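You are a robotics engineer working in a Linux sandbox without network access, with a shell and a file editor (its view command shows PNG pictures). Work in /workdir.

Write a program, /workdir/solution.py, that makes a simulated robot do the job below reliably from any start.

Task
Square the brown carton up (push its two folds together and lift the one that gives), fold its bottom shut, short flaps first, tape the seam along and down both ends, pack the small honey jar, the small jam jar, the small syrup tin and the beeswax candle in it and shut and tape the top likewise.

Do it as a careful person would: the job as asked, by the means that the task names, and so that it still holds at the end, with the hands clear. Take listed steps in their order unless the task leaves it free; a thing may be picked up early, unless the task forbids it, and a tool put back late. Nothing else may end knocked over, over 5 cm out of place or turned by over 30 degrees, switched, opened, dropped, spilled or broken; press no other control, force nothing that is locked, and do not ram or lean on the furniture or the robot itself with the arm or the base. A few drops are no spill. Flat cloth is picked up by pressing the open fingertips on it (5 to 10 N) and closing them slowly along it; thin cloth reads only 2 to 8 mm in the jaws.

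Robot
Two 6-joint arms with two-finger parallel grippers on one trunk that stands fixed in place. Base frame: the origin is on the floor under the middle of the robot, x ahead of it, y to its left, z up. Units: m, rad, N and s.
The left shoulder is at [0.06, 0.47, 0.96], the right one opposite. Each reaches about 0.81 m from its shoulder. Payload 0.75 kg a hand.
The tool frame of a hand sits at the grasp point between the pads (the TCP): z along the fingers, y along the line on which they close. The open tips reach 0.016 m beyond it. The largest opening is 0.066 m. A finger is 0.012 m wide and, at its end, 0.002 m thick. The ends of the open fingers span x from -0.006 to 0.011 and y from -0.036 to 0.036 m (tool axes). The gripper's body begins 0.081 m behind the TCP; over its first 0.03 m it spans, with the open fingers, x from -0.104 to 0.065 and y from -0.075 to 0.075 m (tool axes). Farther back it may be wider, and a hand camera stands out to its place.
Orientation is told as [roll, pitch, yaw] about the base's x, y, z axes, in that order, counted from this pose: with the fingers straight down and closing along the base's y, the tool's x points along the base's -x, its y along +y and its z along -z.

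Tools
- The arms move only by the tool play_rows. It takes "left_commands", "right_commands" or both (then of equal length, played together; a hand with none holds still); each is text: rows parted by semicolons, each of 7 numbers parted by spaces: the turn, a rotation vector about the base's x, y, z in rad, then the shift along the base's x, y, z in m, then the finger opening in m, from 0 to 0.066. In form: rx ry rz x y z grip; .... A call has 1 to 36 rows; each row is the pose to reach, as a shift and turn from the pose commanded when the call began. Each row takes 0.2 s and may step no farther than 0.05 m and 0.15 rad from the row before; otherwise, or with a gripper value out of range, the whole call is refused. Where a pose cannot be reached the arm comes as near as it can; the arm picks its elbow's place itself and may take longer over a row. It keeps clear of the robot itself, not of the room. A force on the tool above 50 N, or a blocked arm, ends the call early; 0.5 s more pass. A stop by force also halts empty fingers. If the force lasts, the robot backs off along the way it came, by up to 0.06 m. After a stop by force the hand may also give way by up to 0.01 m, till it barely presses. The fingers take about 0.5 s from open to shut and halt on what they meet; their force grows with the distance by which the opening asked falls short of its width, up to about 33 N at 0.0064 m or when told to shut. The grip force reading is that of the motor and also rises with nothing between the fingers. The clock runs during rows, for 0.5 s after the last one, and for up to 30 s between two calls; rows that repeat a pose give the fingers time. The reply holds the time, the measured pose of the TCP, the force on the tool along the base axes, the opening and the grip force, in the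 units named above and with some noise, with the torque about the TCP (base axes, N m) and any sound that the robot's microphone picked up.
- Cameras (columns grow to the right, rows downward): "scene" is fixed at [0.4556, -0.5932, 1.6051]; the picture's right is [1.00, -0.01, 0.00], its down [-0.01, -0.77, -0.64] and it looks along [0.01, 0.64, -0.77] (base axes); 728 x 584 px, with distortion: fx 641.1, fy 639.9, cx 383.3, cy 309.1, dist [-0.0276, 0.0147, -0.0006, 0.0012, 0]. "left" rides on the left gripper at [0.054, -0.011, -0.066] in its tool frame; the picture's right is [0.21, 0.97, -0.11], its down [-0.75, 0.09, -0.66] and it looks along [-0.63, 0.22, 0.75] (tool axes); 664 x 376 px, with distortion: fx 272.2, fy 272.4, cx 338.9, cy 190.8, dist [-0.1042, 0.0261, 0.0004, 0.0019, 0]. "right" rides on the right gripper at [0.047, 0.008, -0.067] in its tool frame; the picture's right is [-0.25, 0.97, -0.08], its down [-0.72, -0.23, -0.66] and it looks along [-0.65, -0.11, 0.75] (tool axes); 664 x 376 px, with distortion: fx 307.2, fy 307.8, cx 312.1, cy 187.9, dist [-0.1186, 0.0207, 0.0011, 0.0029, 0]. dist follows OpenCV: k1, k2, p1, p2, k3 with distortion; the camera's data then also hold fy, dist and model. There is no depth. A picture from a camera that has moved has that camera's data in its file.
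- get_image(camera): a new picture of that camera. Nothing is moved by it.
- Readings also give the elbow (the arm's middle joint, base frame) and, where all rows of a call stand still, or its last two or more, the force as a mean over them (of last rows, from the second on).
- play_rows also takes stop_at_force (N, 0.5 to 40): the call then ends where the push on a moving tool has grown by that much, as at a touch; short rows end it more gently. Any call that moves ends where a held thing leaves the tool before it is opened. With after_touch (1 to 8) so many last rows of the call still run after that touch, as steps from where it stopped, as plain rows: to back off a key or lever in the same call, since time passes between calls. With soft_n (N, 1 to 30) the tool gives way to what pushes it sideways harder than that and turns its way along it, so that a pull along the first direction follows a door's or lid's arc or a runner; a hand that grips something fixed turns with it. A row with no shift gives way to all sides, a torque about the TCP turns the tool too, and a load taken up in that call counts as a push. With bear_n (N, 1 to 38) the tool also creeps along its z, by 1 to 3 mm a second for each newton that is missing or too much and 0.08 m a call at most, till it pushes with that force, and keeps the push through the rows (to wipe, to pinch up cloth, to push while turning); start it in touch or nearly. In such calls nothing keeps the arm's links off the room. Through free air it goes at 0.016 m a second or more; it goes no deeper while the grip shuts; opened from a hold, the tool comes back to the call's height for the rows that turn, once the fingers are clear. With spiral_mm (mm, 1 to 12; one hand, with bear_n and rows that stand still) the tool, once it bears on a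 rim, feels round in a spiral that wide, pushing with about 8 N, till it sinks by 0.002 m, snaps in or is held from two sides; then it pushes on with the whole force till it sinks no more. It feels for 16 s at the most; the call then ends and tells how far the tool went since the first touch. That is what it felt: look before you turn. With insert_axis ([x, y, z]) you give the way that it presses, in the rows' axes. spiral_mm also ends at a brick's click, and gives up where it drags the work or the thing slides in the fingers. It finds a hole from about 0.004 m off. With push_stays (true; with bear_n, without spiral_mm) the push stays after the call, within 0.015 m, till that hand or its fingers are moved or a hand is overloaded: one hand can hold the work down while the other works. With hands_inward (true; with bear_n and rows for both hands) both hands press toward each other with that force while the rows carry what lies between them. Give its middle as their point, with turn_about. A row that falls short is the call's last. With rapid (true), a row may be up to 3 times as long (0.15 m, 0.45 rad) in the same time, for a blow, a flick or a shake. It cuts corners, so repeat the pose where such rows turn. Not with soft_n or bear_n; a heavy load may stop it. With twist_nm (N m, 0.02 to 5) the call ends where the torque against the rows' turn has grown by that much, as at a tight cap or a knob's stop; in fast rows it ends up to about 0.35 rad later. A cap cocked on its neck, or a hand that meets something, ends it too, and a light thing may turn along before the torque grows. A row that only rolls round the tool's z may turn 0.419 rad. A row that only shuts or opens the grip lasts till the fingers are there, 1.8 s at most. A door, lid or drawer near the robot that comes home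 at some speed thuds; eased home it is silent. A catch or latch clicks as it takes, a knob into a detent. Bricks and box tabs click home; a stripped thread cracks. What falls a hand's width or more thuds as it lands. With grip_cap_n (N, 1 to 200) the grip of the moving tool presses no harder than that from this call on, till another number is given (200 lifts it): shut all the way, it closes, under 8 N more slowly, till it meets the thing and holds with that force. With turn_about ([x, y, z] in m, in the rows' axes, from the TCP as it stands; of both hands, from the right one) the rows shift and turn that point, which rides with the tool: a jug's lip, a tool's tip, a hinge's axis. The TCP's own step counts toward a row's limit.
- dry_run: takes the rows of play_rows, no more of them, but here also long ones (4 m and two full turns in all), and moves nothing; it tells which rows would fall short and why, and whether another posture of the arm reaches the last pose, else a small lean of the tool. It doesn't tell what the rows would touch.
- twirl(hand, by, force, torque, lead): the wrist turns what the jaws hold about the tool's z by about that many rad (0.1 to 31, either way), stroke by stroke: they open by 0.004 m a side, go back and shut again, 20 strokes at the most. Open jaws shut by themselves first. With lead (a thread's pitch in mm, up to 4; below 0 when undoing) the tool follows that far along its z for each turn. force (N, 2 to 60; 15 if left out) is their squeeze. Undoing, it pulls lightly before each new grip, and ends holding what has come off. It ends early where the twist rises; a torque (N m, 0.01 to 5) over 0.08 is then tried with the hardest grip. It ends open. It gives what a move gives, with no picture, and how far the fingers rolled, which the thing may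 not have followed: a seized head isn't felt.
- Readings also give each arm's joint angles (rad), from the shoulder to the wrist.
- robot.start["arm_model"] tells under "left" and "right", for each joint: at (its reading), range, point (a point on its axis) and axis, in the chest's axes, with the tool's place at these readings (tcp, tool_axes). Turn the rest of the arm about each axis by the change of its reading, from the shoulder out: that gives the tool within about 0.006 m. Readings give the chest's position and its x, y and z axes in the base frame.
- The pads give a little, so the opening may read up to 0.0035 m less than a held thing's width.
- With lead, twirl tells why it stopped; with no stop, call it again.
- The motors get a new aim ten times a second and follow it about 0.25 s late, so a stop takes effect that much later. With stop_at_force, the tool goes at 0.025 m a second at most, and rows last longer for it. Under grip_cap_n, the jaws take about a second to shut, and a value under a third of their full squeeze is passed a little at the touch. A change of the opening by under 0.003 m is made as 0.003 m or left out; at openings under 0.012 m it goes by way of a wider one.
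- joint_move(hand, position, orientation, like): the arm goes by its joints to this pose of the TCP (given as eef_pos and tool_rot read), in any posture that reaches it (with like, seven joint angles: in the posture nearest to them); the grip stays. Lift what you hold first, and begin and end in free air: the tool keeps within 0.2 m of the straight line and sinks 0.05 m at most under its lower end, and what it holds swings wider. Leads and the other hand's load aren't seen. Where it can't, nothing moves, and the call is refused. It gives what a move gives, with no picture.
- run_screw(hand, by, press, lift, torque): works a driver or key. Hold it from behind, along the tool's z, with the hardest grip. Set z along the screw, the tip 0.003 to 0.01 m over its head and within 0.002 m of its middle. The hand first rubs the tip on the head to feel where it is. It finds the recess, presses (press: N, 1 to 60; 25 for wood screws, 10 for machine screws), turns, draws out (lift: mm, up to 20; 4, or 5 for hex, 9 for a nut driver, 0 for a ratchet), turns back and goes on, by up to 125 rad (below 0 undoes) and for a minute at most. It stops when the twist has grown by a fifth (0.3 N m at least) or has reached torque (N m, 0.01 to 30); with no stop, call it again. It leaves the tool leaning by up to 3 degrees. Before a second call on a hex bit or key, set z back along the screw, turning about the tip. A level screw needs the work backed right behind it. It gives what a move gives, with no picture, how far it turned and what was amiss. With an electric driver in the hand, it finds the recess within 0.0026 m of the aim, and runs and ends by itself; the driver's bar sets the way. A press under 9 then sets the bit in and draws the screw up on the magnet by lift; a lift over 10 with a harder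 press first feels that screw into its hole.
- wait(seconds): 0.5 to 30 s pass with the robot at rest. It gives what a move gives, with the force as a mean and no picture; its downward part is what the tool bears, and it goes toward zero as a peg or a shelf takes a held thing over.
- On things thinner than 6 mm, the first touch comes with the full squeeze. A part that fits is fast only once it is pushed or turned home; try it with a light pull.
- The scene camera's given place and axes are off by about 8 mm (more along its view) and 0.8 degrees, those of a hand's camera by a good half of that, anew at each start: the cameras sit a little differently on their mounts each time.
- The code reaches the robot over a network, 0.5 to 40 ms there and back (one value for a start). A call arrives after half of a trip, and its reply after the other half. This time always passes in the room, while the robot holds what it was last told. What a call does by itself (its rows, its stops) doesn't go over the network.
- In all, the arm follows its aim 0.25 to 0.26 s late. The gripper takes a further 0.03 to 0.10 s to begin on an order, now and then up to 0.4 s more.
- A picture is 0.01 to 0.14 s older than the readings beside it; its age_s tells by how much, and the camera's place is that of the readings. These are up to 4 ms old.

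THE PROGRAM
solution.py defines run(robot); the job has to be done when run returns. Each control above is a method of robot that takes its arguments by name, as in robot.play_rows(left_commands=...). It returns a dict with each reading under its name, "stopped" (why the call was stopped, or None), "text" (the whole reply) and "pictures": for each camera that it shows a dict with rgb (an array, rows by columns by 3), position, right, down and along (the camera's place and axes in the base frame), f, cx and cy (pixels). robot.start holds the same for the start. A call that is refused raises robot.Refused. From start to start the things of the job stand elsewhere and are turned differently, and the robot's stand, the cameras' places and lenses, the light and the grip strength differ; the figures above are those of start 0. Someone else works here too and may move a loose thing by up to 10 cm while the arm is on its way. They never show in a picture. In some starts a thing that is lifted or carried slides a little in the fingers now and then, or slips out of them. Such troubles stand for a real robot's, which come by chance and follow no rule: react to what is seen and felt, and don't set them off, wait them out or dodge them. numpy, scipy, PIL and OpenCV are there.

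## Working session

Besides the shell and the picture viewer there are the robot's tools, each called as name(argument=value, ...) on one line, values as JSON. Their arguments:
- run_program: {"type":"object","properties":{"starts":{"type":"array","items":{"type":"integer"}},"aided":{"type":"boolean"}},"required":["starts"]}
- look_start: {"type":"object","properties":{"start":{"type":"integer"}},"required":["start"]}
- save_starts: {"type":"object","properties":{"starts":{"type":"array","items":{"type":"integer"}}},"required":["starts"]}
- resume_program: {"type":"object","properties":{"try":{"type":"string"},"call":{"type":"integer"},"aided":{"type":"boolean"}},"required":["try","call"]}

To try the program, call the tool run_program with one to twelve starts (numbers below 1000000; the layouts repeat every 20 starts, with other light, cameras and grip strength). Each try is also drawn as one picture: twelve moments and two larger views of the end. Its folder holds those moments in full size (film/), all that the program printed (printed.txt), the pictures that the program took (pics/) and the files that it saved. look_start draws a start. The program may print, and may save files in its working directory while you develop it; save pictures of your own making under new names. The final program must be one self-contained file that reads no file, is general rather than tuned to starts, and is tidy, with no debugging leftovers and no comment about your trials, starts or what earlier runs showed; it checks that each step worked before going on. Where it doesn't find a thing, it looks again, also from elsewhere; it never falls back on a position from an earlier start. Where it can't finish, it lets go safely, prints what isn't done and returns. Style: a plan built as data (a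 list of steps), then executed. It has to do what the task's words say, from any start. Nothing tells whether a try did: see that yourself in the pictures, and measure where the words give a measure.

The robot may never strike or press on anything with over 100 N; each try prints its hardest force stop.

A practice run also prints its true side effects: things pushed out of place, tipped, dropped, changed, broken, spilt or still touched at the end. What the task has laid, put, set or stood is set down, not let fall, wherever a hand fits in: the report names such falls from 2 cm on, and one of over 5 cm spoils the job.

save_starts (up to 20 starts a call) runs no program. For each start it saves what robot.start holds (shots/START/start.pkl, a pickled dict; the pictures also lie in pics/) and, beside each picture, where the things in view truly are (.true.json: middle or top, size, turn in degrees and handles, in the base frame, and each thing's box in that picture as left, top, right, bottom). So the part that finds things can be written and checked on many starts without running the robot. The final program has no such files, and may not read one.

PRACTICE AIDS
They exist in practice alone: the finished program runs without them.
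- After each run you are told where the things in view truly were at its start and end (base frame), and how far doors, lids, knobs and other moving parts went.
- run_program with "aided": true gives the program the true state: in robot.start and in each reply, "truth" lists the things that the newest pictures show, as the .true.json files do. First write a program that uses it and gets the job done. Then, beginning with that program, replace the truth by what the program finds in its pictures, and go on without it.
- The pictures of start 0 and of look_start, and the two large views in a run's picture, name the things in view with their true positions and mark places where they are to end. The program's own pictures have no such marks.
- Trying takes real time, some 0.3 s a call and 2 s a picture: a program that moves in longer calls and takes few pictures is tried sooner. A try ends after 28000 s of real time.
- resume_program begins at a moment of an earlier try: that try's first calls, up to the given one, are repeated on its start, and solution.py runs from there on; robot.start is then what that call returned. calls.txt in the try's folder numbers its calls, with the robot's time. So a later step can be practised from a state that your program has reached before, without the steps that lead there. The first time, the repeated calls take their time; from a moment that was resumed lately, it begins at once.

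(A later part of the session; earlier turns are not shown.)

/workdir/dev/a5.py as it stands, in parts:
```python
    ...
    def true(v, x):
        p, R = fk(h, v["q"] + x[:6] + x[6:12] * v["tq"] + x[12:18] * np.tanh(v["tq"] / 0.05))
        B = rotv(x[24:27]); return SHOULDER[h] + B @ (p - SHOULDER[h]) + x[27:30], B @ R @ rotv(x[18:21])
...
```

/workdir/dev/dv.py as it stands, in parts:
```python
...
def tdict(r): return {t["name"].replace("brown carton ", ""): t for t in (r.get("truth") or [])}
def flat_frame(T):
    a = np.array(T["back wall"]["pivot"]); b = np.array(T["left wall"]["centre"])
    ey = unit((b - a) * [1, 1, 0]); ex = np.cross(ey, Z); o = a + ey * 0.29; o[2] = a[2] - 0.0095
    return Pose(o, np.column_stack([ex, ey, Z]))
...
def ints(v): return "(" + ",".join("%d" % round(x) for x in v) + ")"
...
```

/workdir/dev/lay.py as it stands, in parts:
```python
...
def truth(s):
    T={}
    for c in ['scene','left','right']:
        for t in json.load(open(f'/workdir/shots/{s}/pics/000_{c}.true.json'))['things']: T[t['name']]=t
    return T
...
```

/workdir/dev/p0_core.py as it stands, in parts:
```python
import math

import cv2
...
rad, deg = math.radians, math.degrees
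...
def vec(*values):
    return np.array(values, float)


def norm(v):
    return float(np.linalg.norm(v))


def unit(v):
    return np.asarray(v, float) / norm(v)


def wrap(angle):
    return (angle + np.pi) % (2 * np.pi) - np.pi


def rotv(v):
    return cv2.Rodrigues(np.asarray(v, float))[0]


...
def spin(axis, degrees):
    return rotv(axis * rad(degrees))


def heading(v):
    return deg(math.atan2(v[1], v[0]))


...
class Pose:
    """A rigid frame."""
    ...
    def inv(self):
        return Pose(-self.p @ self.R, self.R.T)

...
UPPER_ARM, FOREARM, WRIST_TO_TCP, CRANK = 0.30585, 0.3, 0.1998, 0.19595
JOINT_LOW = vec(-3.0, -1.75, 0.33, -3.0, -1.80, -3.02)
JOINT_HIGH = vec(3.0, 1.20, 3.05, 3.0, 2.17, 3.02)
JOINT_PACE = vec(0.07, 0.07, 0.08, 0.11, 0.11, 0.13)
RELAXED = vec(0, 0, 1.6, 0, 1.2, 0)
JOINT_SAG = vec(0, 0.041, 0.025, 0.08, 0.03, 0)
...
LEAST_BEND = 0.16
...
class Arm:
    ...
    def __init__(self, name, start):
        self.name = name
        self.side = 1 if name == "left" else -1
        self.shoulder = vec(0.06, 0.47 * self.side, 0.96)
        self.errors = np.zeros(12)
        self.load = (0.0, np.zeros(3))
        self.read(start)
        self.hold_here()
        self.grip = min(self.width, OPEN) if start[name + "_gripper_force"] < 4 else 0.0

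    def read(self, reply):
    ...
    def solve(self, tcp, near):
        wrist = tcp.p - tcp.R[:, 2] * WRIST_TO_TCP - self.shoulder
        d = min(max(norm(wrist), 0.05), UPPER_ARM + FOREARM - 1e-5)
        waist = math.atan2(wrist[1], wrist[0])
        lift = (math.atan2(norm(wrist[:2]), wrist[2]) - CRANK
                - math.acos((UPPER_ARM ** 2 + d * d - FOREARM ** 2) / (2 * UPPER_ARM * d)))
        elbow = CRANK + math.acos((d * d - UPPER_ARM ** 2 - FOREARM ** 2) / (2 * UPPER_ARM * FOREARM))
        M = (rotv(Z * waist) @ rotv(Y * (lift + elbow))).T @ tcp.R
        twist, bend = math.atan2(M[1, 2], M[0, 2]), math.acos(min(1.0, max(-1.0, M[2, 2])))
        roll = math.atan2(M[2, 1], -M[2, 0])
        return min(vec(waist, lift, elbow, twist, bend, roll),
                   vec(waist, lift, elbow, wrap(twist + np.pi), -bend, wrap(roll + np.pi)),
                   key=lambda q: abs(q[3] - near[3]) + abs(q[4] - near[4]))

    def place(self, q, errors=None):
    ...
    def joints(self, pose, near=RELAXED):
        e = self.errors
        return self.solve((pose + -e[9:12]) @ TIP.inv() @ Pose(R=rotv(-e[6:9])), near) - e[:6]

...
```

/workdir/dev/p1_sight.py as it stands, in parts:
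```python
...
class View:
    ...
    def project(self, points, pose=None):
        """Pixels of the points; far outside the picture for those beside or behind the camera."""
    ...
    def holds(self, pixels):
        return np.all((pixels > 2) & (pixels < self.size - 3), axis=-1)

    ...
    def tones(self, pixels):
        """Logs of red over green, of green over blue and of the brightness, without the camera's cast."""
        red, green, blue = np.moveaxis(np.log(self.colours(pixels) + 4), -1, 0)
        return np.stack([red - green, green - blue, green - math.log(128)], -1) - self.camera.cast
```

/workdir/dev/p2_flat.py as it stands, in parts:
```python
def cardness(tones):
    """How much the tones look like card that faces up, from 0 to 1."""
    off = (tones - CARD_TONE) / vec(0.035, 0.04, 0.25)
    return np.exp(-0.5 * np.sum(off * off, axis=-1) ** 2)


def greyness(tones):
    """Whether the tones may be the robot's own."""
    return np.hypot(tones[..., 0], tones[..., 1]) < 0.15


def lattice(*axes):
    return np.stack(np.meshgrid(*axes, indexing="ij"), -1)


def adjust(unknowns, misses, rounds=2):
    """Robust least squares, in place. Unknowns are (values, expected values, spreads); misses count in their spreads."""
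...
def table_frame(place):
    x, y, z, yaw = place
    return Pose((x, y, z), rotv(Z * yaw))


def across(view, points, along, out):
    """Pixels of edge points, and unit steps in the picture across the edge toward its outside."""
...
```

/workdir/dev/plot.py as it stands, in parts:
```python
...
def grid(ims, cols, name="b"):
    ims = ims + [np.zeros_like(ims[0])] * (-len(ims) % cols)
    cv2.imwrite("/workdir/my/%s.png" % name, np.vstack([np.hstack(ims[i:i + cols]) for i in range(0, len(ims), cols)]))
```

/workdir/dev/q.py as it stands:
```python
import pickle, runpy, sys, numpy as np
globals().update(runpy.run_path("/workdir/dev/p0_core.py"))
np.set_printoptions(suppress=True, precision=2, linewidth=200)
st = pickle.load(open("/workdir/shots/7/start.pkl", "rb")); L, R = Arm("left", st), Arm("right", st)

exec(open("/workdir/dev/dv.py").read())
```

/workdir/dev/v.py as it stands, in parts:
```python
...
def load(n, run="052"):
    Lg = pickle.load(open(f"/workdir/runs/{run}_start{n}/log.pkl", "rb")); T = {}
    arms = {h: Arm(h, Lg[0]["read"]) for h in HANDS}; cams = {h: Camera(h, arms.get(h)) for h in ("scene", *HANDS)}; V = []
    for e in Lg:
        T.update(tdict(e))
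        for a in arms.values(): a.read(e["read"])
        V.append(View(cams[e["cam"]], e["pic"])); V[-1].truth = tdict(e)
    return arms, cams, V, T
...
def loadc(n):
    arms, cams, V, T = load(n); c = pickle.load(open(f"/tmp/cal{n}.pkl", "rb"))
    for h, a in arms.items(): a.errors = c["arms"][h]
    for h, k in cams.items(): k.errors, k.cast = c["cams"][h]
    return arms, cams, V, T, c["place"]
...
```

View /workdir/my/b.png

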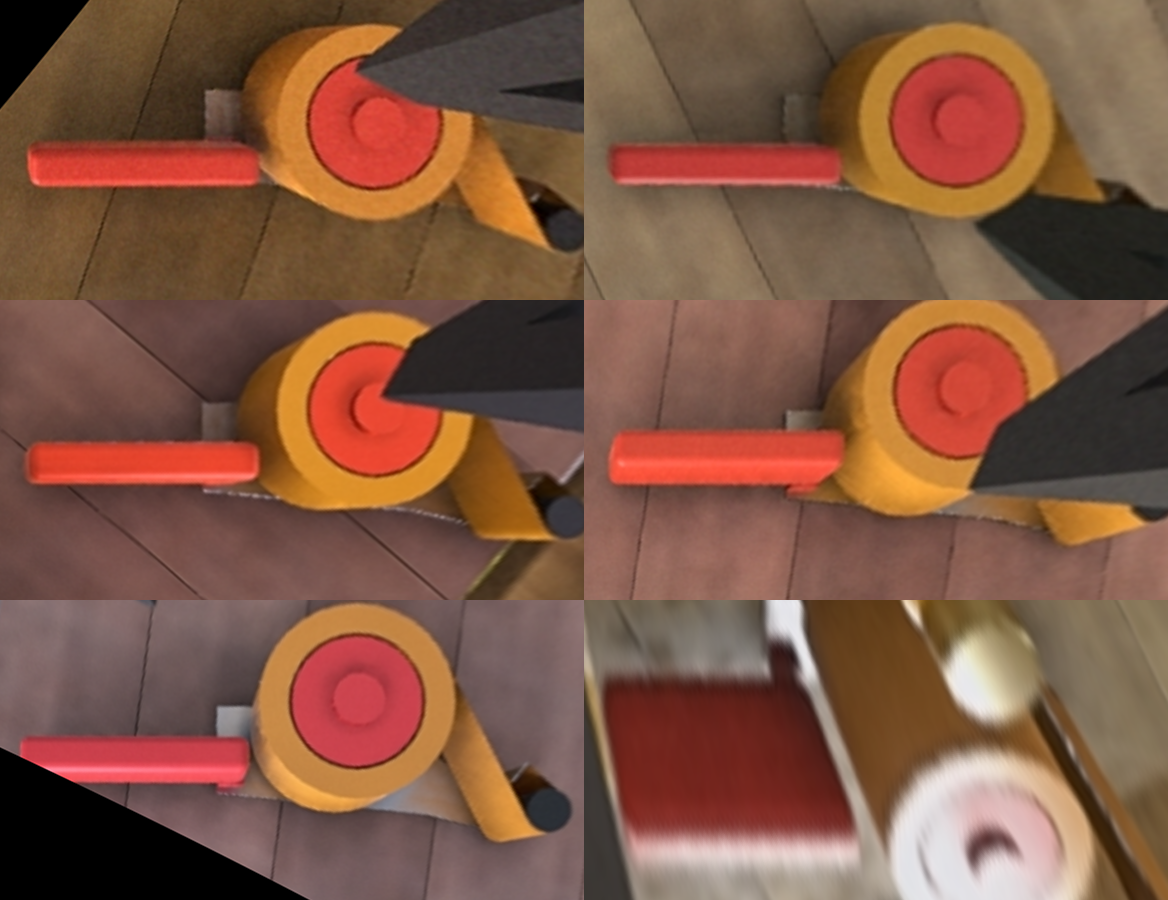

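```bash
cd /workdir/dev; python3 - <<'E'
import pickle
for n in (100,104,107):
  for e in pickle.load(open(f"/workdir/runs/052_start{n}/log.pkl","rb")):
    t=[t for t in e["truth"] if "leaflet" in t["name"]]
    if t: print(t); break
print({t["name"] for n in range(100,110) for e in pickle.load(open(f"/workdir/runs/052_start{n}/log.pkl","rb")) for t in e["truth"] if "carton" not in t["name"]})
E
cat > p3_things.py <<'E'


# ---------------------------------------------------------------- loose things

def colour_classes(tones):
    redness, yellowness, light = np.moveaxis(tones, -1, 0)
    grey = greyness(tones)
    return {"red": redness - 0.5 * yellowness > 0.5,
            "yellow": (redness + yellowness > 0.86) & (yellowness > redness) & (redness > 0.1),
            "green": (redness < -0.13) & (yellowness > 0.05),
            "white": grey & (light > 0.15),
            "robot": grey & (light <= 0.15)}


def ring(radius, height, x=0.0, y=0.0, count=12):
    angles = np.arange(count) * 2 * np.pi / count
    return np.column_stack([x + radius * np.cos(angles), y + radius * np.sin(angles), np.full(count, height)])


def stroke(start, end, count=8):
    return np.linspace(start, end, count)


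class Prism:
    """An upright convex part of a thing."""

    def __init__(self, corners, low, high):
        self.corners, self.low, self.high = np.array(corners, float), low, high

    @classmethod
    def round(cls, radius, low, high, x=0.0, y=0.0):
        return cls(ring(radius * 1.006, 0, x, y, 28), low, high)

    @classmethod
    def box(cls, length, width, low, high, x=0.0, y=0.0):
        ends = vec(x, y, 0) + vec(length, width, 0) / 2 * [(1, 1, 0), (-1, 1, 0), (-1, -1, 0), (1, -1, 0), (1, 1, 0)]
        return cls(np.vstack([stroke(a, b, round(norm(b - a) / 0.006) + 1)[1:] for a, b in zip(ends, ends[1:])]), low, high)

    def outline(self, eye):
        """Points on the edges that show from the eye, each with the ways along the edge and out from it."""
        along = np.roll(self.corners, -1, axis=0) - self.corners
        middles = self.corners + along / 2
        along /= np.linalg.norm(along, axis=1, keepdims=True)
        out = np.cross(along, Z)
        facing = np.sum((eye - middles) * out, axis=1) > 0
        rows = [np.hstack([middles + Z * self.high, along, out])[facing | (eye[2] > self.high)],
                np.hstack([middles + Z * self.low, along, out])[facing | (eye[2] < self.low)]]
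        for i in np.flatnonzero(facing != np.roll(facing, 1)):
            rows += [np.r_[self.corners[i] + Z * z, Z, out[i]] for z in np.arange(self.low + 0.004, self.high - 0.002, 0.006)]
        return np.vstack(rows)


class Thing:
    """Something that stands on the table. Probes (colour, weight, points) find it; its parts' edges place it exactly."""

    def __init__(self, name, probes, parts=(), yaws=(0,), least=0.3):
        self.name, self.probes, self.parts, self.yaws, self.least = name, probes, parts, yaws, least
        self.place = None

    @property
    def frame(self):
        return table_frame(self.place)

    def footprint(self):
        return [self.frame @ part.corners for part in self.parts]


def jar(name, colour, height):
    return Thing(name, [(colour, 0.5, ring(0.014, 0.01)), (colour, 0.5, ring(0.014, 0.03)), ("white", 0.4, ring(0.008, 0.03)),
                        (colour, -0.3, ring(0.01, 0.065)), (colour, -0.3, ring(0.04, 0.01)), ("white", -0.5, ring(0.04, 0.01))],
                 [Prism.round(0.026, 0.001, height - 0.014), Prism.round(0.0245, height - 0.008, height)])


def make_things():
    honey, jam = jar("honey jar", "yellow", 0.068), jar("jam jar", "red", 0.062)
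    tin = Thing("syrup tin", [("green", 0.5, ring(0.012, 0.01)), ("green", 0.5, ring(0.014, 0.055)), ("white", 0.4, ring(0.008, 0.03)),
                              ("green", -0.7, ring(0.045, 0.01)), ("white", -0.5, ring(0.04, 0.01))],
                [Prism.box(0.052, 0.036, 0.001, 0.061), Prism.round(0.01, 0.066, 0.071)], range(0, 180, 20))
    candle = Thing("candle", [("yellow", 0.3, ring(0.012, 0.01)), ("yellow", 0.7, ring(0.014, 0.055)), ("yellow", -0.4, ring(0.038, 0.01))],
                   [Prism.round(0.0224, 0.001, 0.054)])
    gun = Thing("tape gun", [("red", 0.35, ring(0.026, 0.055, 0.037, 0.0095)), ("yellow", 0.3, ring(0.045, 0.055, 0.037, 0.0095)),
                             ("red", 0.35, stroke((-0.145, -0.0168, 0.03), (-0.04, -0.0168, 0.03)))],
                [Prism.round(0.053, 0.005, 0.053, 0.037, 0.0095), Prism.round(0.0365, 0.053, 0.054, 0.037, 0.0095),
                 Prism.box(0.12, 0.018, 0.013, 0.045, -0.0935, -0.0168), Prism.round(0.012, 0.05, 0.053, 0.1415, -0.0505)],
                range(0, 360, 5), 0.6)
    leaflet = Thing("leaflet", [("white", 1.0, stroke((0.015, -0.2, 0.01), (0.015, 0.2, 0.01), 40)),
                                ("white", -1.0, stroke((-0.012, -0.2, 0.0), (-0.012, 0.2, 0.0), 40)),
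                                ("white", -0.3, stroke((0.01, -0.225, 0.01), (0.01, 0.225, 0.01), 2))], yaws=range(-60, 61, 3))
    return (honey, jam, tin, candle), gun, leaflet


class Votes:
    """Maps of the table that tell, for a height over it, what share of the views show each colour there."""

    CELL = 0.006

    def __init__(self, views, table):
        self.views, self.maps = views, {}
        self.grid = lattice(np.arange(0.14, 0.92, self.CELL), np.arange(-0.78, 0.78, self.CELL), [table])[:, :, 0]

    def share(self, colour, height):
        if height not in self.maps:
            counts, seen = {}, 0.3
            for view in self.views:
                pixels = view.project(self.grid + Z * height)
                classes = colour_classes(view.tones(pixels))
                weight = (view.holds(pixels) & ~classes["robot"]).astype(np.float32)
                seen = seen + weight
                counts = {name: counts.get(name, 0) + weight * shown for name, shown in classes.items()}
            self.maps[height] = {name: count / np.maximum(seen, len(self.views) / 5) for name, count in counts.items()}
        return self.maps[height][colour]

    def cells(self, points):
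        return np.round((points[..., :2] - self.grid[0, 0, :2]) / self.CELL).astype(int)

    def covered(self, things, margin):
        mask = np.zeros(self.grid.shape[:2], np.uint8)
        for thing in things:
            for corners in thing.footprint():
                cv2.fillConvexPoly(mask, self.cells(corners)[:, ::-1].astype(np.int32), 1)
        return cv2.distanceTransform(1 - mask, cv2.DIST_L2, 5) * self.CELL < margin

    def search(self, thing, allowed=True):
        """The best score of the thing's probes, and its place there."""
        best = (-1.0, None)
        for yaw in thing.yaws:
            score = 0
            for colour, weight, points in thing.probes:
                votes = np.pad(self.share(colour, points[0, 2]), 50)
                rows, columns = self.grid.shape[:2]
                shifts = np.round((points @ spin(Z, yaw).T)[:, :2] / self.CELL).astype(int) + 50
                score = score + weight / len(points) * sum(votes[i:i + rows, j:j + columns] for i, j in shifts)
            score = np.where(allowed, score, -1)
            if score.max() > best[0]:
                best = (score.max(), np.r_[self.grid[np.unravel_index(score.argmax(), score.shape)], rad(yaw)])
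        return best


def strongest_edges(view, points, along, out, reach):
    """For each edge point: the sharpest change of colour across it within reach, the step across, and the change."""
    pixels, normals = across(view, points, along, out)
    span = reach * view.focus[0] / np.linalg.norm(points - view.pose.p, axis=1) + 2
    offsets = np.arange(-math.ceil(span.max()) - 1, math.ceil(span.max()) + 1.1, 0.5)
    colours = np.sqrt(view.colours(pixels[:, None] + offsets[:, None] * normals[:, None]))
    change = colours[:, 4:] - colours[:, :-4]
    change = np.linalg.norm(change - 0.6 * change.mean(axis=2, keepdims=True), axis=2)
    offsets = offsets[2:-2]
    best = (change * np.exp(-0.5 * (offsets / span[:, None]) ** 2) * (np.abs(offsets) <= span[:, None])).argmax(axis=1)
    found = pixels + offsets[best, None] * normals
    return found, normals, span, change[np.arange(len(best)), best] * view.holds(pixels) * view.holds(found)


def thing_edges(view, thing, frame, reach):
    rows = np.vstack([part.outline(frame.inv() @ view.pose.p) for part in thing.parts])
    points, along, out = np.hsplit(rows, 3)
    found, normals, span, change = strongest_edges(view, frame @ points, along @ frame.R.T, out @ frame.R.T, reach)
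    sides = colour_classes(view.tones(found[:, None] + vec(-2.5, 2.5)[:, None] * normals[:, None]))
    own = np.any([sides[colour] for colour, weight, _ in thing.probes if weight > 0 and colour != "white"], axis=(0, 2))
    good = (change > 0.6) & ~sides["robot"].any(axis=1) & own
    return points[good], found[good], (normals / (1 + span / 2)[:, None])[good]


def refine(thing, views, place, reaches):
    """Fits the place to the thing's edges; returns how many edge points agree with it."""
    def misses():
        frame = table_frame(place)
        return np.concatenate([np.sum((view.project(frame @ points, pose) - found) * weights, axis=1)
                               for view, pose, (points, found, weights) in zip(views, poses, edges)])

    poses, expected = [view.pose for view in views], place.copy()
    for reach in reaches:
        edges = [thing_edges(view, thing, table_frame(place), reach) for view in views]
        adjust([(place, expected, vec(0.02, 0.02, 0.0005, 0.5 if len(thing.yaws) > 1 else 1e-4))], misses)
    return np.sum(np.exp(-(2 * misses()) ** 2))


def locate(thing, votes, allowed=True):
    """Finds the thing in the votes' views; tells whether it is there."""
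    score, place = votes.search(thing, allowed)
    thing.score = score
    if score < thing.least:
        return False
    if thing.parts:
        views = [view for view in votes.views if view.holds(view.project(place[:3] + Z * 0.03))]
        views = sorted(views, key=lambda view: norm(view.pose.p - place[:3]) / view.focus[0])[:8]
        trials = [np.r_[place[:3], rad(yaw)] for yaw in thing.yaws] if len(thing.yaws) < 20 else [place]
        place = max(trials, key=lambda trial: refine(thing, views, trial, (0.008, 0.004, 0.002)))
        thing.support = refine(thing, views, place, (0.003, 0.001))
    thing.place = place
    return True
E
cat > b8.py <<'E'
exec(open("v.py").read()); exec(open("p2_flat.py").read()); exec(open("p3_things.py").read())
for n in map(int, sys.argv[1:] or range(100, 110)):
    arms, cams, V, T, place = loadc(n); M = table_frame(place) @ flat_frame(T).inv(); t0 = time.time()
    (honey, jam, tin, candle), gun, leaflet = make_things(); votes = Votes(V, place[2]); done = []; row = []
    for th in (gun, leaflet, candle, honey, jam, tin):
        ok = locate(th, votes, ~votes.covered(done, 0.018)); t = [t for k, t in T.items() if th.name in k]
        if not ok: row.append("%s MISS %.2f" % (th.name, th.score)); continue
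        done.append(th)
        if t: t = t[0]; e = th.frame.inv() @ (M @ np.array(t["centre"])) * 1000; e[2] = (deg(th.place[3]) - t["yaw"] + 90) % 180 - 90 if len(th.yaws) > 1 else 0
        else: e = np.r_[th.place[:2] * 1000, deg(th.place[3])]
        row.append("%s %.2f/%d%s" % (th.name[:2], th.score, getattr(th, "support", 0), ints(e if len(th.yaws) > 1 else e[:2])))
    print(n, *row, "%.0fs" % (time.time() - t0))
E
python3 b8.py
```

```text
[{'name': 'carton leaflet', 'centre': [0.773, 0.009, 0.876], 'size': [0.42, 0.193, 0.265], 'yaw': -86.0, 'tilt': 0, 'foot_top_z': [0.744, 1.009]}]
[{'name': 'carton leaflet', 'centre': [0.757, 0.004, 0.874], 'size': [0.42, 0.193, 0.265], 'yaw': -78.0, 'tilt': 0, 'foot_top_z': [0.741, 1.006]}]
{'beeswax candle', 'small jam jar', 'red tape gun', 'small honey jar', 'apple', 'small syrup tin'}
100 ta 0.89/577(1,-1,1) le 0.91/0(746,-42,21) ca 0.62/33(171,-498) ho 0.74/182(0,-5) ja 0.50/157(1,0) sy 0.61/453(0,0,0) 1s
101 ta 0.90/903(2,0,0) le 0.98/0(103,6,-89) ca 0.69/220(1,0) ho 0.48/196(1,2) ja 0.66/93(1,1) sy 0.71/218(0,-1,-3) 1s
102 tape gun MISS 0.56 le 0.97/0(104,-4,89) ca 0.51/156(1,-1) ho 0.66/117(149,680) ja 0.69/90(-2,2) sy 0.67/81(-1,0,2) 1s
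103 ta 0.81/753(1,-1,0) le 0.94/0(102,1,89) ca 0.69/224(0,-1) ho 0.72/219(3,-1) ja 0.71/106(2,1) sy 0.79/279(-1,0,2) 1s
104 ta 0.69/590(2,-1,1) le 0.95/0(107,-4,89) ca 0.69/153(1,-2) ho 0.66/207(1,-1) ja 0.78/94(2,2) sy 0.84/236(0,1,-2) 1s
105 ta 0.77/754(0,0,0) le 0.97/0(102,11,-90) ca 0.60/176(0,0) ho 0.76/325(1,1) ja 0.55/78(0,0) sy 0.74/227(0,0,0) 1s
106 ta 0.85/768(1,-1,1) le 0.97/0(103,-2,-89) ca 0.69/139(0,-1) ho 0.82/191(0,-1) ja 0.67/148(0,0) sy 0.88/227(-1,0,-3) 1s
107 ta 0.79/589(0,-1,0) le 0.97/0(104,7,-90) ca 0.68/245(-2,0) ho 0.74/175(0,1) ja 0.66/141(0,0) sy 0.62/163(0,2,-4) 1s
108 ta 0.83/704(2,-1,0) le 0.96/0(106,-3,89) ca 0.66/216(0,0) ho 0.72/192(1,2) ja 0.45/174(-1,2) sy 0.80/220(0,0,1) 1s
109 ta 0.75/568(1,-1,0) le 0.97/0(101,9,-90) ca 0.79/215(0,-1) ho 0.65/157(-1,-1) ja 0.49/69(-4,2) sy 0.75/155(0,-1,-6) 1s
```

```bash
cd /workdir/dev; cat >> p3_things.py <<'E'


def table_map(votes, flat):
    """Where the views agree on bare table top, in the tone that it has round the flat carton, or on card."""
    rim = flat @ (ring(1, 0, count=60) * (0.2, 0.28, 0) - Y * 0.085)
    samples = np.vstack([view.tones(pixels[view.holds(pixels)]) for view in votes.views for pixels in [view.project(rim)]])
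    wood = np.median(samples[~greyness(samples)], axis=0)
    bare, seen = 0, 0
    for view in votes.views:
        pixels = view.project(votes.grid)
        tones = view.tones(pixels)
        shown = view.holds(pixels) & ~np.any(list(colour_classes(tones).values()), axis=0)
        strength = tones[..., :2] @ wood[:2] / (wood[:2] @ wood[:2])
        alike = ((np.linalg.norm(tones[..., :2] - strength[..., None] * wood[:2], axis=-1) < 0.05)
                 & (strength > 0.55) & (strength < 1.35) & (np.abs(tones[..., 2] - wood[2]) < 0.55))
        bare = bare + (shown & (alike | (cardness(tones) > 0.5)))
        seen = seen + shown
    return (bare >= 3) & (bare > 0.6 * seen)
E
cat > b9.py <<'E'
exec(open("v.py").read()); exec(open("p2_flat.py").read()); exec(open("p3_things.py").read())
out = []
for n in map(int, sys.argv[1:] or range(100, 110)):
    arms, cams, V, T, place = loadc(n); votes = Votes(V, place[2]); m = table_map(votes, table_frame(place))
    im = np.dstack([m * 120 + votes.share("white", 0.0) * 130, m * 120 + votes.share("yellow", 0.03) * 130 + votes.share("green", 0.03) * 130, m * 120 + votes.share("red", 0.03) * 130 + votes.share("yellow", 0.03) * 130]).clip(0, 255).astype(np.uint8)
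    out.append(cv2.copyMakeBorder(cv2.resize(im[::-1, ::-1], None, fx=1.6, fy=1.6), 1, 1, 1, 1, 0, value=(255, 255, 255)))
grid(out, 3)
E
python3 b9.py
```

```text
(no output)
```

View /workdir/my/b.png

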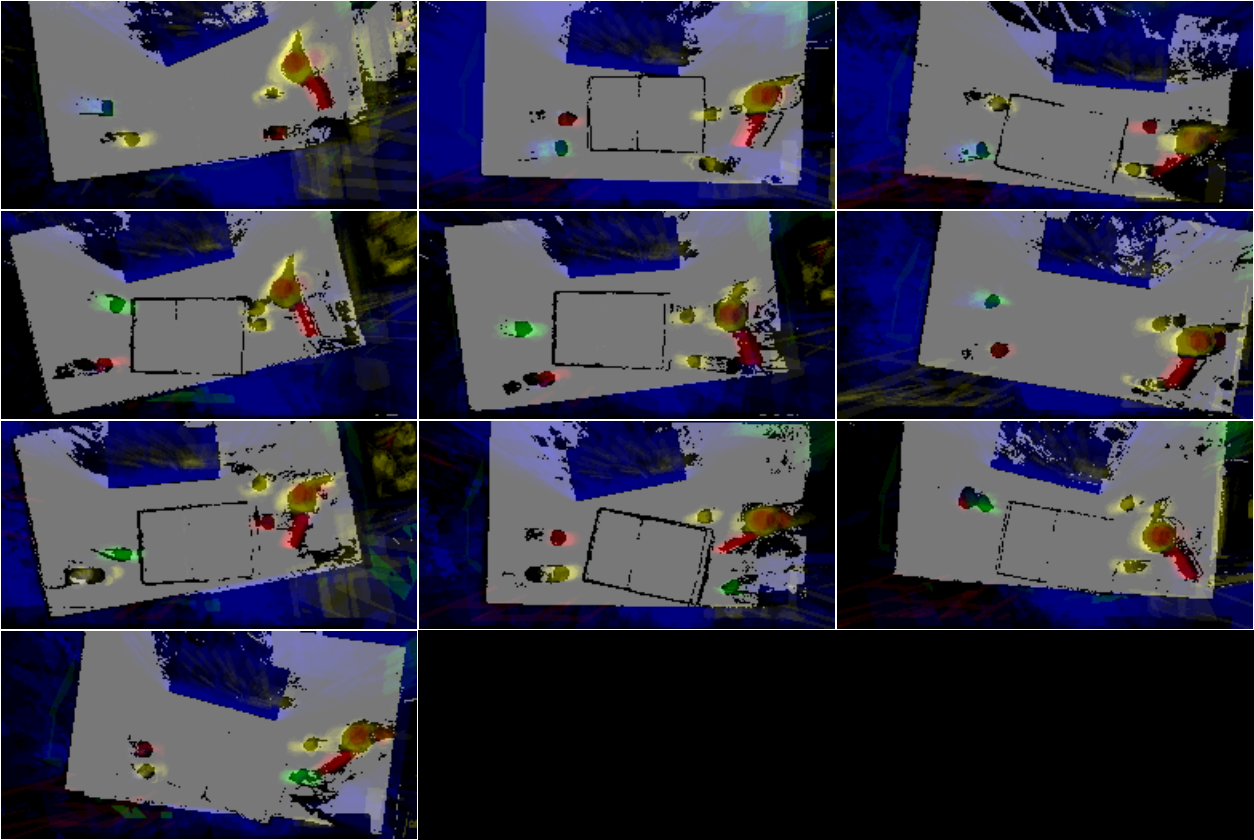

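```bash
cd /workdir/dev; df -h /workdir | tail -1; python3 - <<'E'
s = open("p3_things.py").read()
a, b = s.index("class Prism:"), s.index("    def outline(self, eye):")
s = s[:a] + '''class Solid:
    """A box; with a radius, grown by that much round its upright edges."""

    def __init__(self, pose, half, radius=0.0):
        self.pose, self.half, self.radius = pose, np.array(half, float), radius

    def distance(self, points):
        x, y, z = np.moveaxis(np.abs((points - self.pose.p) @ self.pose.R) - self.half, -1, 0)
        return self.corner(self.corner(x, y) - self.radius, z)

    @staticmethod
    def corner(a, b):
        return np.where((a > 0) & (b > 0), np.hypot(a, b), np.maximum(a, b))


class Part:
    """An upright part of a thing: a box of size (length, width), or a cylinder of size (diameter,)."""

    def __init__(self, size, low, high, x=0.0, y=0.0, shows=True):
        self.size, self.low, self.high, self.middle, self.shows = size, low, high, vec(x, y, 0), shows
        if len(size) == 1:
            self.corners = ring(size[0] * 0.503, 0, x, y, 28)
        else:
            ends = self.middle + vec(*size, 0) / 2 * [(1, 1, 0), (-1, 1, 0), (-1, -1, 0), (1, -1, 0), (1, 1, 0)]
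            self.corners = np.vstack([stroke(a, b, round(norm(b - a) / 0.006) + 1)[1:] for a, b in zip(ends, ends[1:])])

    def solid(self, frame):
        pose, height = frame @ Pose(self.middle + Z * (self.low + self.high) / 2), self.high - self.low
        if len(self.size) == 1:
            return Solid(pose, (0, 0, height / 2), self.size[0] / 2)
        return Solid(pose, vec(*self.size, height) / 2)

''' + s[b:]
s = s.replace('''    def footprint(self):
        return [self.frame @ part.corners for part in self.parts]
''', '''    def solids(self, frame=None):
        return [part.solid(frame or self.frame) for part in self.parts]


class Leaflet(Thing):
    """The leaning board; its place is the middle of its lower edge."""

    def solids(self, frame=None):
        return [Solid(self.frame @ Pose(R=spin(Y, 36)) @ Pose((0.05, 0, 0.165)), (0.05, 0.22, 0.165))]
''')
s = s.replace("[Prism.round(0.026, 0.001, height - 0.014), Prism.round(0.0245, height - 0.008, height)]", "[Part((0.052,), 0.001, height - 0.014), Part((0.049,), height - 0.008, height)]")
s = s.replace("[Prism.box(0.052, 0.036, 0.001, 0.061), Prism.round(0.01, 0.066, 0.071)]", "[Part((0.052, 0.036), 0.001, 0.061), Part((0.02,), 0.066, 0.071)]")
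s = s.replace("[Prism.round(0.0224, 0.001, 0.054)]", "[Part((0.0448,), 0.001, 0.054)]")
s = s.replace('''[Prism.round(0.053, 0.005, 0.053, 0.037, 0.0095), Prism.round(0.0365, 0.053, 0.054, 0.037, 0.0095),
                 Prism.box(0.12, 0.018, 0.013, 0.045, -0.0935, -0.0168), Prism.round(0.012, 0.05, 0.053, 0.1415, -0.0505)]''', '''[Part((0.12, 0.022), 0.013, 0.045, -0.0935, -0.0168), Part((0.106,), 0.005, 0.053, 0.037, 0.0095),
                 Part((0.073,), 0.053, 0.054, 0.037, 0.0095), Part((0.075, 0.07), 0, 0.056, 0.116, -0.03, shows=False)]''')
s = s.replace('leaflet = Thing("leaflet", [', 'leaflet = Leaflet("leaflet", [').replace('''                                ("white", -1.0''', '''                                  ("white", -1.0''').replace('''                                ("white", -0.3, stroke''', '''                                  ("white", -0.3, stroke''')
a, b = s.index("    def cells("), s.index("    def search(")
s = s[:a] + '''    def clear_of(self, solids, margin):
        return np.all([solid.distance(self.grid + Z * 0.03) > margin for solid in solids], axis=0)

''' + s[b:]
s = s.replace("for part in thing.parts])\n    points, along", "for part in thing.parts if part.shows])\n    points, along")
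s = s.replace("def table_map(", "def bare_table(") + '''

def best_run(values):
    """First and last index of the stretch with the greatest sum."""
    sums = np.r_[0, np.cumsum(values)]
    end = np.argmax(sums - np.minimum.accumulate(sums))
    return np.argmin(sums[:end + 1]), end - 1


def find_table(votes, flat):
    """The table as a solid: the rectangle that holds most bare top and least else."""
    gains, points = np.where(bare_table(votes, flat), 1.0, -0.7).ravel(), votes.grid.reshape(-1, 3) - flat.p
    best = (0, None)
    for yaw in range(-44, 45):
        cells = np.round((points @ spin(Z, yaw))[:, :2] / 0.01).astype(int) + 150
        limits = np.array([(140, 160), (130, 160)])
        for axis in (1, 0, 1, 0):
            band = (cells[:, 1 - axis] >= limits[1 - axis, 0]) & (cells[:, 1 - axis] <= limits[1 - axis, 1])
            profile = np.bincount(cells[band, axis], gains[band])
            limits[axis] = best_run(profile - 1e-6)
        gain = profile[limits[0, 0]:limits[0, 1] + 1].sum()
        if gain > best[0]:
            middle = flat.p + spin(Z, yaw) @ vec(*(limits.mean(axis=1) - 150) * 0.01, -0.4)
            best = (gain, Solid(Pose(middle, spin(Z, yaw)), (*(np.ptp(limits, axis=1) + 1) * 0.005, 0.4)))
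    return best[1]
'''
open("p3_things.py", "w").write(s)
E
cat > b8.py <<'E'
exec(open("v.py").read()); exec(open("p2_flat.py").read()); exec(open("p3_things.py").read())
for n in map(int, sys.argv[1:] or range(100, 110)):
    arms, cams, V, T, place = loadc(n); M = table_frame(place) @ flat_frame(T).inv(); t0 = time.time()
    (honey, jam, tin, candle), gun, leaflet = make_things(); votes = Votes(V, place[2]); done = []; tb = find_table(votes, table_frame(place)); gun.least = 0.5
    row = [ints(np.r_[(tb.pose @ (-tb.half[0], 0, 0))[:2] * 1000, heading(tb.pose.R[:, 0]), tb.half[:2] * 200])]
    for th in (gun, leaflet, candle, honey, jam, tin):
        ok = locate(th, votes, votes.clear_of(done, 0.018) & (tb.distance(votes.grid - Z * 0.1) < -0.02)); t = [t for k, t in T.items() if th.name in k]
        if not ok: row.append("%s MISS %.2f" % (th.name, th.score)); continue
        done += th.solids()
        if th is leaflet: continue
        t = t[0]; e = th.frame.inv() @ (M @ np.array(t["centre"])) * 1000; e[2] = (deg(th.place[3]) - t["yaw"] + 90) % 180 - 90 if len(th.yaws) > 1 else 0
        row.append("%s %.2f/%d%s" % (th.name[:2], th.score, getattr(th, "support", 0), ints(e if len(th.yaws) > 1 else e[:2])))
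        if norm(e[:2]) > 20: print(th.name, th.place, t)
    print(n, *row, "%.0fs" % (time.time() - t0))
E
python3 b8.py
```

```text
/dev/vda        252G  2.4G   79G   3% /
candle [ 0.4   0.26  0.74 -0.  ] {'name': 'beeswax candle', 'centre': [0.571, -0.24, 0.769], 'size': [0.046, 0.046, 0.056], 'yaw': -100.0, 'tilt': 0, 'foot_top_z': [0.741, 0.797]}
100 (334,-88,9,70,133) ta 0.89/565(1,-1,1) ca 0.62/33(171,-498) ho 0.74/173(2,-6) ja 0.50/157(1,0) sy 0.61/453(0,0,0) 2s
101 (245,-51,-2,70,120) ta 0.90/866(1,0,0) ca 0.69/220(1,0) ho 0.48/196(1,2) ja 0.66/93(1,1) sy 0.71/218(0,-1,-3) 2s
honey jar [ 0.39 -0.51  0.73  0.  ] {'name': 'small honey jar', 'centre': [0.534, 0.169, 0.765], 'size': [0.052, 0.052, 0.068], 'yaw': -66.0, 'tilt': 0, 'foot_top_z': [0.731, 0.799]}
102 (218,12,-6,64,104) tape gun MISS 0.42 ca 0.51/156(1,-1) ho 0.64/107(145,675) ja 0.69/90(-2,2) sy 0.67/81(-1,0,2) 1s
103 (281,7,13,69,120) ta 0.81/670(1,-1,0) ca 0.69/224(0,-1) ho 0.72/219(3,-1) ja 0.71/106(2,1) sy 0.79/279(-1,0,2) 1s
104 (236,-8,8,70,120) ta 0.69/534(1,-1,1) ca 0.69/153(1,-2) ho 0.66/207(1,-1) ja 0.78/94(2,2) sy 0.84/236(0,1,-2) 1s
105 (243,-116,-9,69,120) ta 0.77/712(0,0,0) ca 0.60/176(0,0) ho 0.76/325(1,1) ja 0.55/78(0,0) sy 0.74/227(0,0,0) 2s
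106 (280,11,10,69,119) ta 0.85/745(1,-1,0) ca 0.69/139(0,-1) ho 0.82/191(0,-1) ja 0.67/148(0,0) sy 0.88/227(-1,0,-3) 2s
107 (222,-71,-1,69,119) ta 0.79/646(0,-1,0) ca 0.68/245(-2,0) ho 0.74/175(0,1) ja 0.66/141(0,0) sy 0.62/163(0,2,-4) 2s
108 (286,-35,-4,68,121) ta 0.83/662(1,-1,0) ca 0.66/216(0,0) ho 0.72/192(1,2) ja 0.45/174(-1,2) sy 0.80/220(0,0,1) 2s
109 (238,-55,-7,70,120) ta 0.75/602(1,0,1) ca 0.79/215(0,-1) ho 0.65/157(-1,-1) ja 0.49/69(-4,2) sy 0.75/155(0,-1,-6) 2s
```

```bash
cd /workdir/dev
cat > p4_carton.py <<'E'


# ---------------------------------------------------------------- the opened carton

HALF_WIDTH, HALF_LENGTH, HALF_HEIGHT, FLAP, CARD = 0.0868, 0.1218, 0.0505, 0.0866, 0.0035
SHORT_HINGE = 0.0467
LONG_FLAPS, SHORT_FLAPS = [0, 2], [1, 3]


class Carton:
    """The opened carton. Its frame is at its middle, y along the seam and z toward the flaps that are worked on.

    Sides 0 to 3 face +x, +y, -x and -y. A flap's angle counts inward from upright.
    """

    def __init__(self, place):
        self.place = np.array(place, float)
        self.shear = np.zeros(1)
        self.flaps = np.zeros(4)
        self.lying = False
        self.on_flaps = True

    @property
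    def frame(self):
        if self.lying:
            return table_frame(self.place) @ Pose(Z * (HALF_WIDTH * math.cos(self.shear[0]) + CARD / 2), spin(Y, -90))
        return table_frame(self.place) + Z * (HALF_HEIGHT + (FLAP if self.on_flaps else CARD / 2))

    def hinge(self, side):
        """The middle of a flap's hinge, half the hinge as a vector, and the way inward."""
        across_carton = HALF_WIDTH * vec(math.cos(self.shear[0]), math.sin(self.shear[0]), 0)
        middle, half = (across_carton, Y * HALF_LENGTH) if side in LONG_FLAPS else (Y * HALF_LENGTH, -across_carton)
        sign = 1 if side < 2 else -1
        height = HALF_HEIGHT if side in LONG_FLAPS else SHORT_HINGE
        return middle * sign + Z * height, half * sign, unit(np.cross(Z, half * sign))

    def on_flap(self, side, degrees, reach, off=0.0, along=0.0):
        """A point off the outer face of a flap at this angle, that far from its hinge."""
        middle, half, inward = self.hinge(side)
        c, s = math.cos(rad(degrees)), math.sin(rad(degrees))
        return middle + unit(half) * along + reach * (c * Z + s * inward) + off * (s * Z - c * inward)

    def panels(self):
        """Walls, then flaps, each as its middle and two half sides in the base frame."""
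        walls, flaps = [], []
        depth = HALF_HEIGHT + FLAP * self.on_flaps
        for side, angle in enumerate(self.flaps):
            middle, half, inward = self.hinge(side)
            up = Z * (middle[2] + depth - 0.004 * (self.on_flaps and side in SHORT_FLAPS)) / 2
            out = (math.cos(angle) * Z + math.sin(angle) * inward) * FLAP / 2
            walls.append((middle - up, half, up))
            flaps.append((middle + out, half - unit(half) * 0.0038, out))
        frame = self.frame
        return np.array(walls + flaps) @ frame.R.T + np.outer((1, 0, 0), frame.p)

    def solids(self):
        return [Solid(Pose(middle, np.column_stack([unit(a), unit(b), unit(np.cross(a, b))])), (norm(a), norm(b), CARD / 2))
                for middle, a, b in self.panels()]
E
cat > p5_robot.py <<'E'


# ---------------------------------------------------------------- keeping clear

FINGER_BALLS = vec((0, 0, -0.005, 0.005), (0, 0.003, -0.025, 0.011), (0, 0.006, -0.05, 0.016), (0, 0.008, -0.075, 0.022))
HAND_BALLS = vec((0, -0.058, -0.103, 0.018), (0, -0.025, -0.103, 0.022), (0, 0.025, -0.103, 0.022), (0, 0.058, -0.103, 0.018),
                 (-0.088, 0, -0.131, 0.03), (-0.05, 0, -0.145, 0.022), (0.048, 0, -0.085, 0.018),
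                 (0, 0, -0.135, 0.036), (0, 0, -0.18, 0.036), (0, 0, -0.216, 0.036))
STAND = Solid(Pose((0, 0, 0.4)), (0.18, 0.62, 0.435))


def carried(balls, pose):
    return np.column_stack([pose @ balls[:, :3], balls[:, 3]])


def hand_balls(pose, opening):
    """The hand as rows of (x, y, z, radius)."""
    finger = FINGER_BALLS + (0, opening / 2, 0, 0)
    return carried(np.vstack([finger, finger * (1, -1, 1, 1), HAND_BALLS]), pose)


def arm_balls(arm, q, opening):
    """The hand, what it holds, and the links."""
    pose = arm.place(q)
    wrist = pose @ vec(0, 0, -0.216)
    elbow = arm.shoulder + rotv(Z * q[0]) @ vec(math.sin(q[1] + CRANK), 0, math.cos(q[1] + CRANK)) * UPPER_ARM
    links = np.column_stack([stroke(wrist, elbow, 7)[1:], np.full(6, 0.034)])
    return np.vstack([hand_balls(pose, opening), carried(arm.bulk, pose), links])


def gaps(balls, solids):
    """How near the balls come to each solid."""
    return np.array([np.min(solid.distance(balls[:, :3]) - balls[:, 3]) for solid in solids])


def gap(balls, solids):
    return gaps(balls, solids).min(initial=1.0)


class Balls:
    """Balls as an obstacle."""

    def __init__(self, balls):
        self.balls = balls

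    def distance(self, points):
        return np.min(np.linalg.norm(points[:, None] - self.balls[:, :3], axis=-1) - self.balls[:, 3], axis=1)


def ease(arm, pose, near=RELAXED):
    """How far the joints stay from their ends, and the wrist from straight, at this pose; below 0 it is out of reach."""
    q = arm.joints(pose, near)
    return min(np.min(q - JOINT_LOW), np.min(JOINT_HIGH - q), q[4] * np.sign(near[4]) - LEAST_BEND - 0.04)


def route(arm, end, opening, solids, margin=0.02):
    """Postures that lead the arm from its aim to the end posture by straight ways of the joints, clear of the solids."""
    start = arm.q_sent
    needed = np.minimum.reduce([gaps(arm_balls(arm, q, opening), solids) - 0.004 for q in (start, end)] + [np.full(len(solids), margin)])
    stops = []
    for q in (start, end):
        pose = arm.place(q)
        inward = unit((arm.shoulder - pose.p) * (1, 1, 0))
        for shift in (pose.R[:, 2] * -0.05, Z * 0.04, Z * 0.1 + inward * 0.02, Z * 0.18 + inward * 0.06, Z * 0.1 + inward * 0.12,
                      Z * 0.26 + inward * 0.12):
            stops.append(arm.joints(pose + shift, q))
        stops += [np.r_[q[0], lift, elbow, q[3:]] for lift, elbow in ((-0.6, 2.1), (-0.4, 1.6), (-0.9, 2.0))]
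    nodes = [start, end] + [q for q in stops if np.all((q > JOINT_LOW) & (q < JOINT_HIGH)) and q[4] * np.sign(start[4]) > 0.2]

    def is_clear(a, b):
        between = np.linspace(a, b, 3 + int(np.sum(np.abs(b - a) * JOINT_SWEEP) / 0.02))
        return np.all(gaps(np.vstack([arm_balls(arm, q, opening) for q in between]), solids) >= needed)

    def length(i, j):
        return norm((nodes[i] - nodes[j]) * JOINT_SWEEP) + 0.02

    queue, reached = [(0.0, 0.0, [0])], set()
    while queue:
        _, so_far, path = heapq.heappop(queue)
        if path[-1] in reached or (len(path) > 1 and not is_clear(nodes[path[-2]], nodes[path[-1]])):
            continue
        if path[-1] == 1:
            return [nodes[i] for i in path[1:]]
        reached.add(path[-1])
        for i in set(range(len(nodes))) - reached:
            heapq.heappush(queue, (so_far + length(path[-1], i) + length(i, 1), so_far + length(path[-1], i), path + [i]))
    return None
E
python3 - <<'E'
s = open("/workdir/dev/p0_core.py").read()
s = s.replace("import math\n", "import heapq\nimport itertools\nimport math\n", 1)
s = s.replace("RELAXED = vec(", "JOINT_SWEEP = vec(0.6, 0.6, 0.45, 0.2, 0.22, 0.12)\nRELAXED = vec(", 1)
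s = s.replace("        self.load = (0.0, np.zeros(3))\n", "        self.load = (0.0, np.zeros(3))\n        self.bulk = np.zeros((0, 4))\n", 1)
s = s.replace('''        return min(vec(waist, lift, elbow, twist, bend, roll),
                   vec(waist, lift, elbow, wrap(twist + np.pi), -bend, wrap(roll + np.pi)),
                   key=lambda q: abs(q[3] - near[3]) + abs(q[4] - near[4]))
''', '''        if near[4] < 0:
            twist, bend, roll = wrap(twist + np.pi), -bend, wrap(roll + np.pi)
        return vec(waist, lift, elbow, twist, bend, roll)
''')
open("/workdir/dev/p0_core.py", "w").write(s)
E
cat > lay20.py <<'E'
"""true layouts of the 20 starts, merged from everything saved"""
exec(open("/workdir/dev/q.py").read()); import json, glob
LAY = {}
for n in range(20):
    T = {}
    for f in glob.glob(f"/workdir/shots/{n}/pics/*.true.json"): T.update(tdict(dict(truth=json.load(open(f))["things"])))
    for f in glob.glob(f"/workdir/runs/*_start*/truth.pkl"):
        if int(f.split("start")[1].split("/")[0].split("_")[0]) % 20 == n: T = {**pickle.load(open(f, "rb")), **T}
    if n < 10:
        for e in pickle.load(open(f"/workdir/runs/052_start{100+n}/log.pkl", "rb")): T = {**tdict(e), **T}
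    LAY[n] = T
    print(n, [k for k in ("back wall", "small honey jar", "small jam jar", "small syrup tin", "beeswax candle", "red tape gun", "carton leaflet") if k not in T], end=" ")
pickle.dump(LAY, open("/workdir/dev/lay.pkl", "wb"))
E
python3 lay20.py
```

```text
0 ['carton leaflet'] 1 [] 2 [] 3 [] 4 [] 5 [] 6 [] 7 [] 8 [] 9 [] 10 ['red tape gun', 'carton leaflet'] 11 ['red tape gun', 'carton leaflet'] 12 ['red tape gun', 'carton leaflet'] 13 ['red tape gun', 'carton leaflet'] 14 ['carton leaflet'] 15 ['red tape gun', 'carton leaflet'] 16 [] 17 ['red tape gun', 'carton leaflet'] 18 ['red tape gun', 'carton leaflet'] 19 ['red tape gun'] 
```

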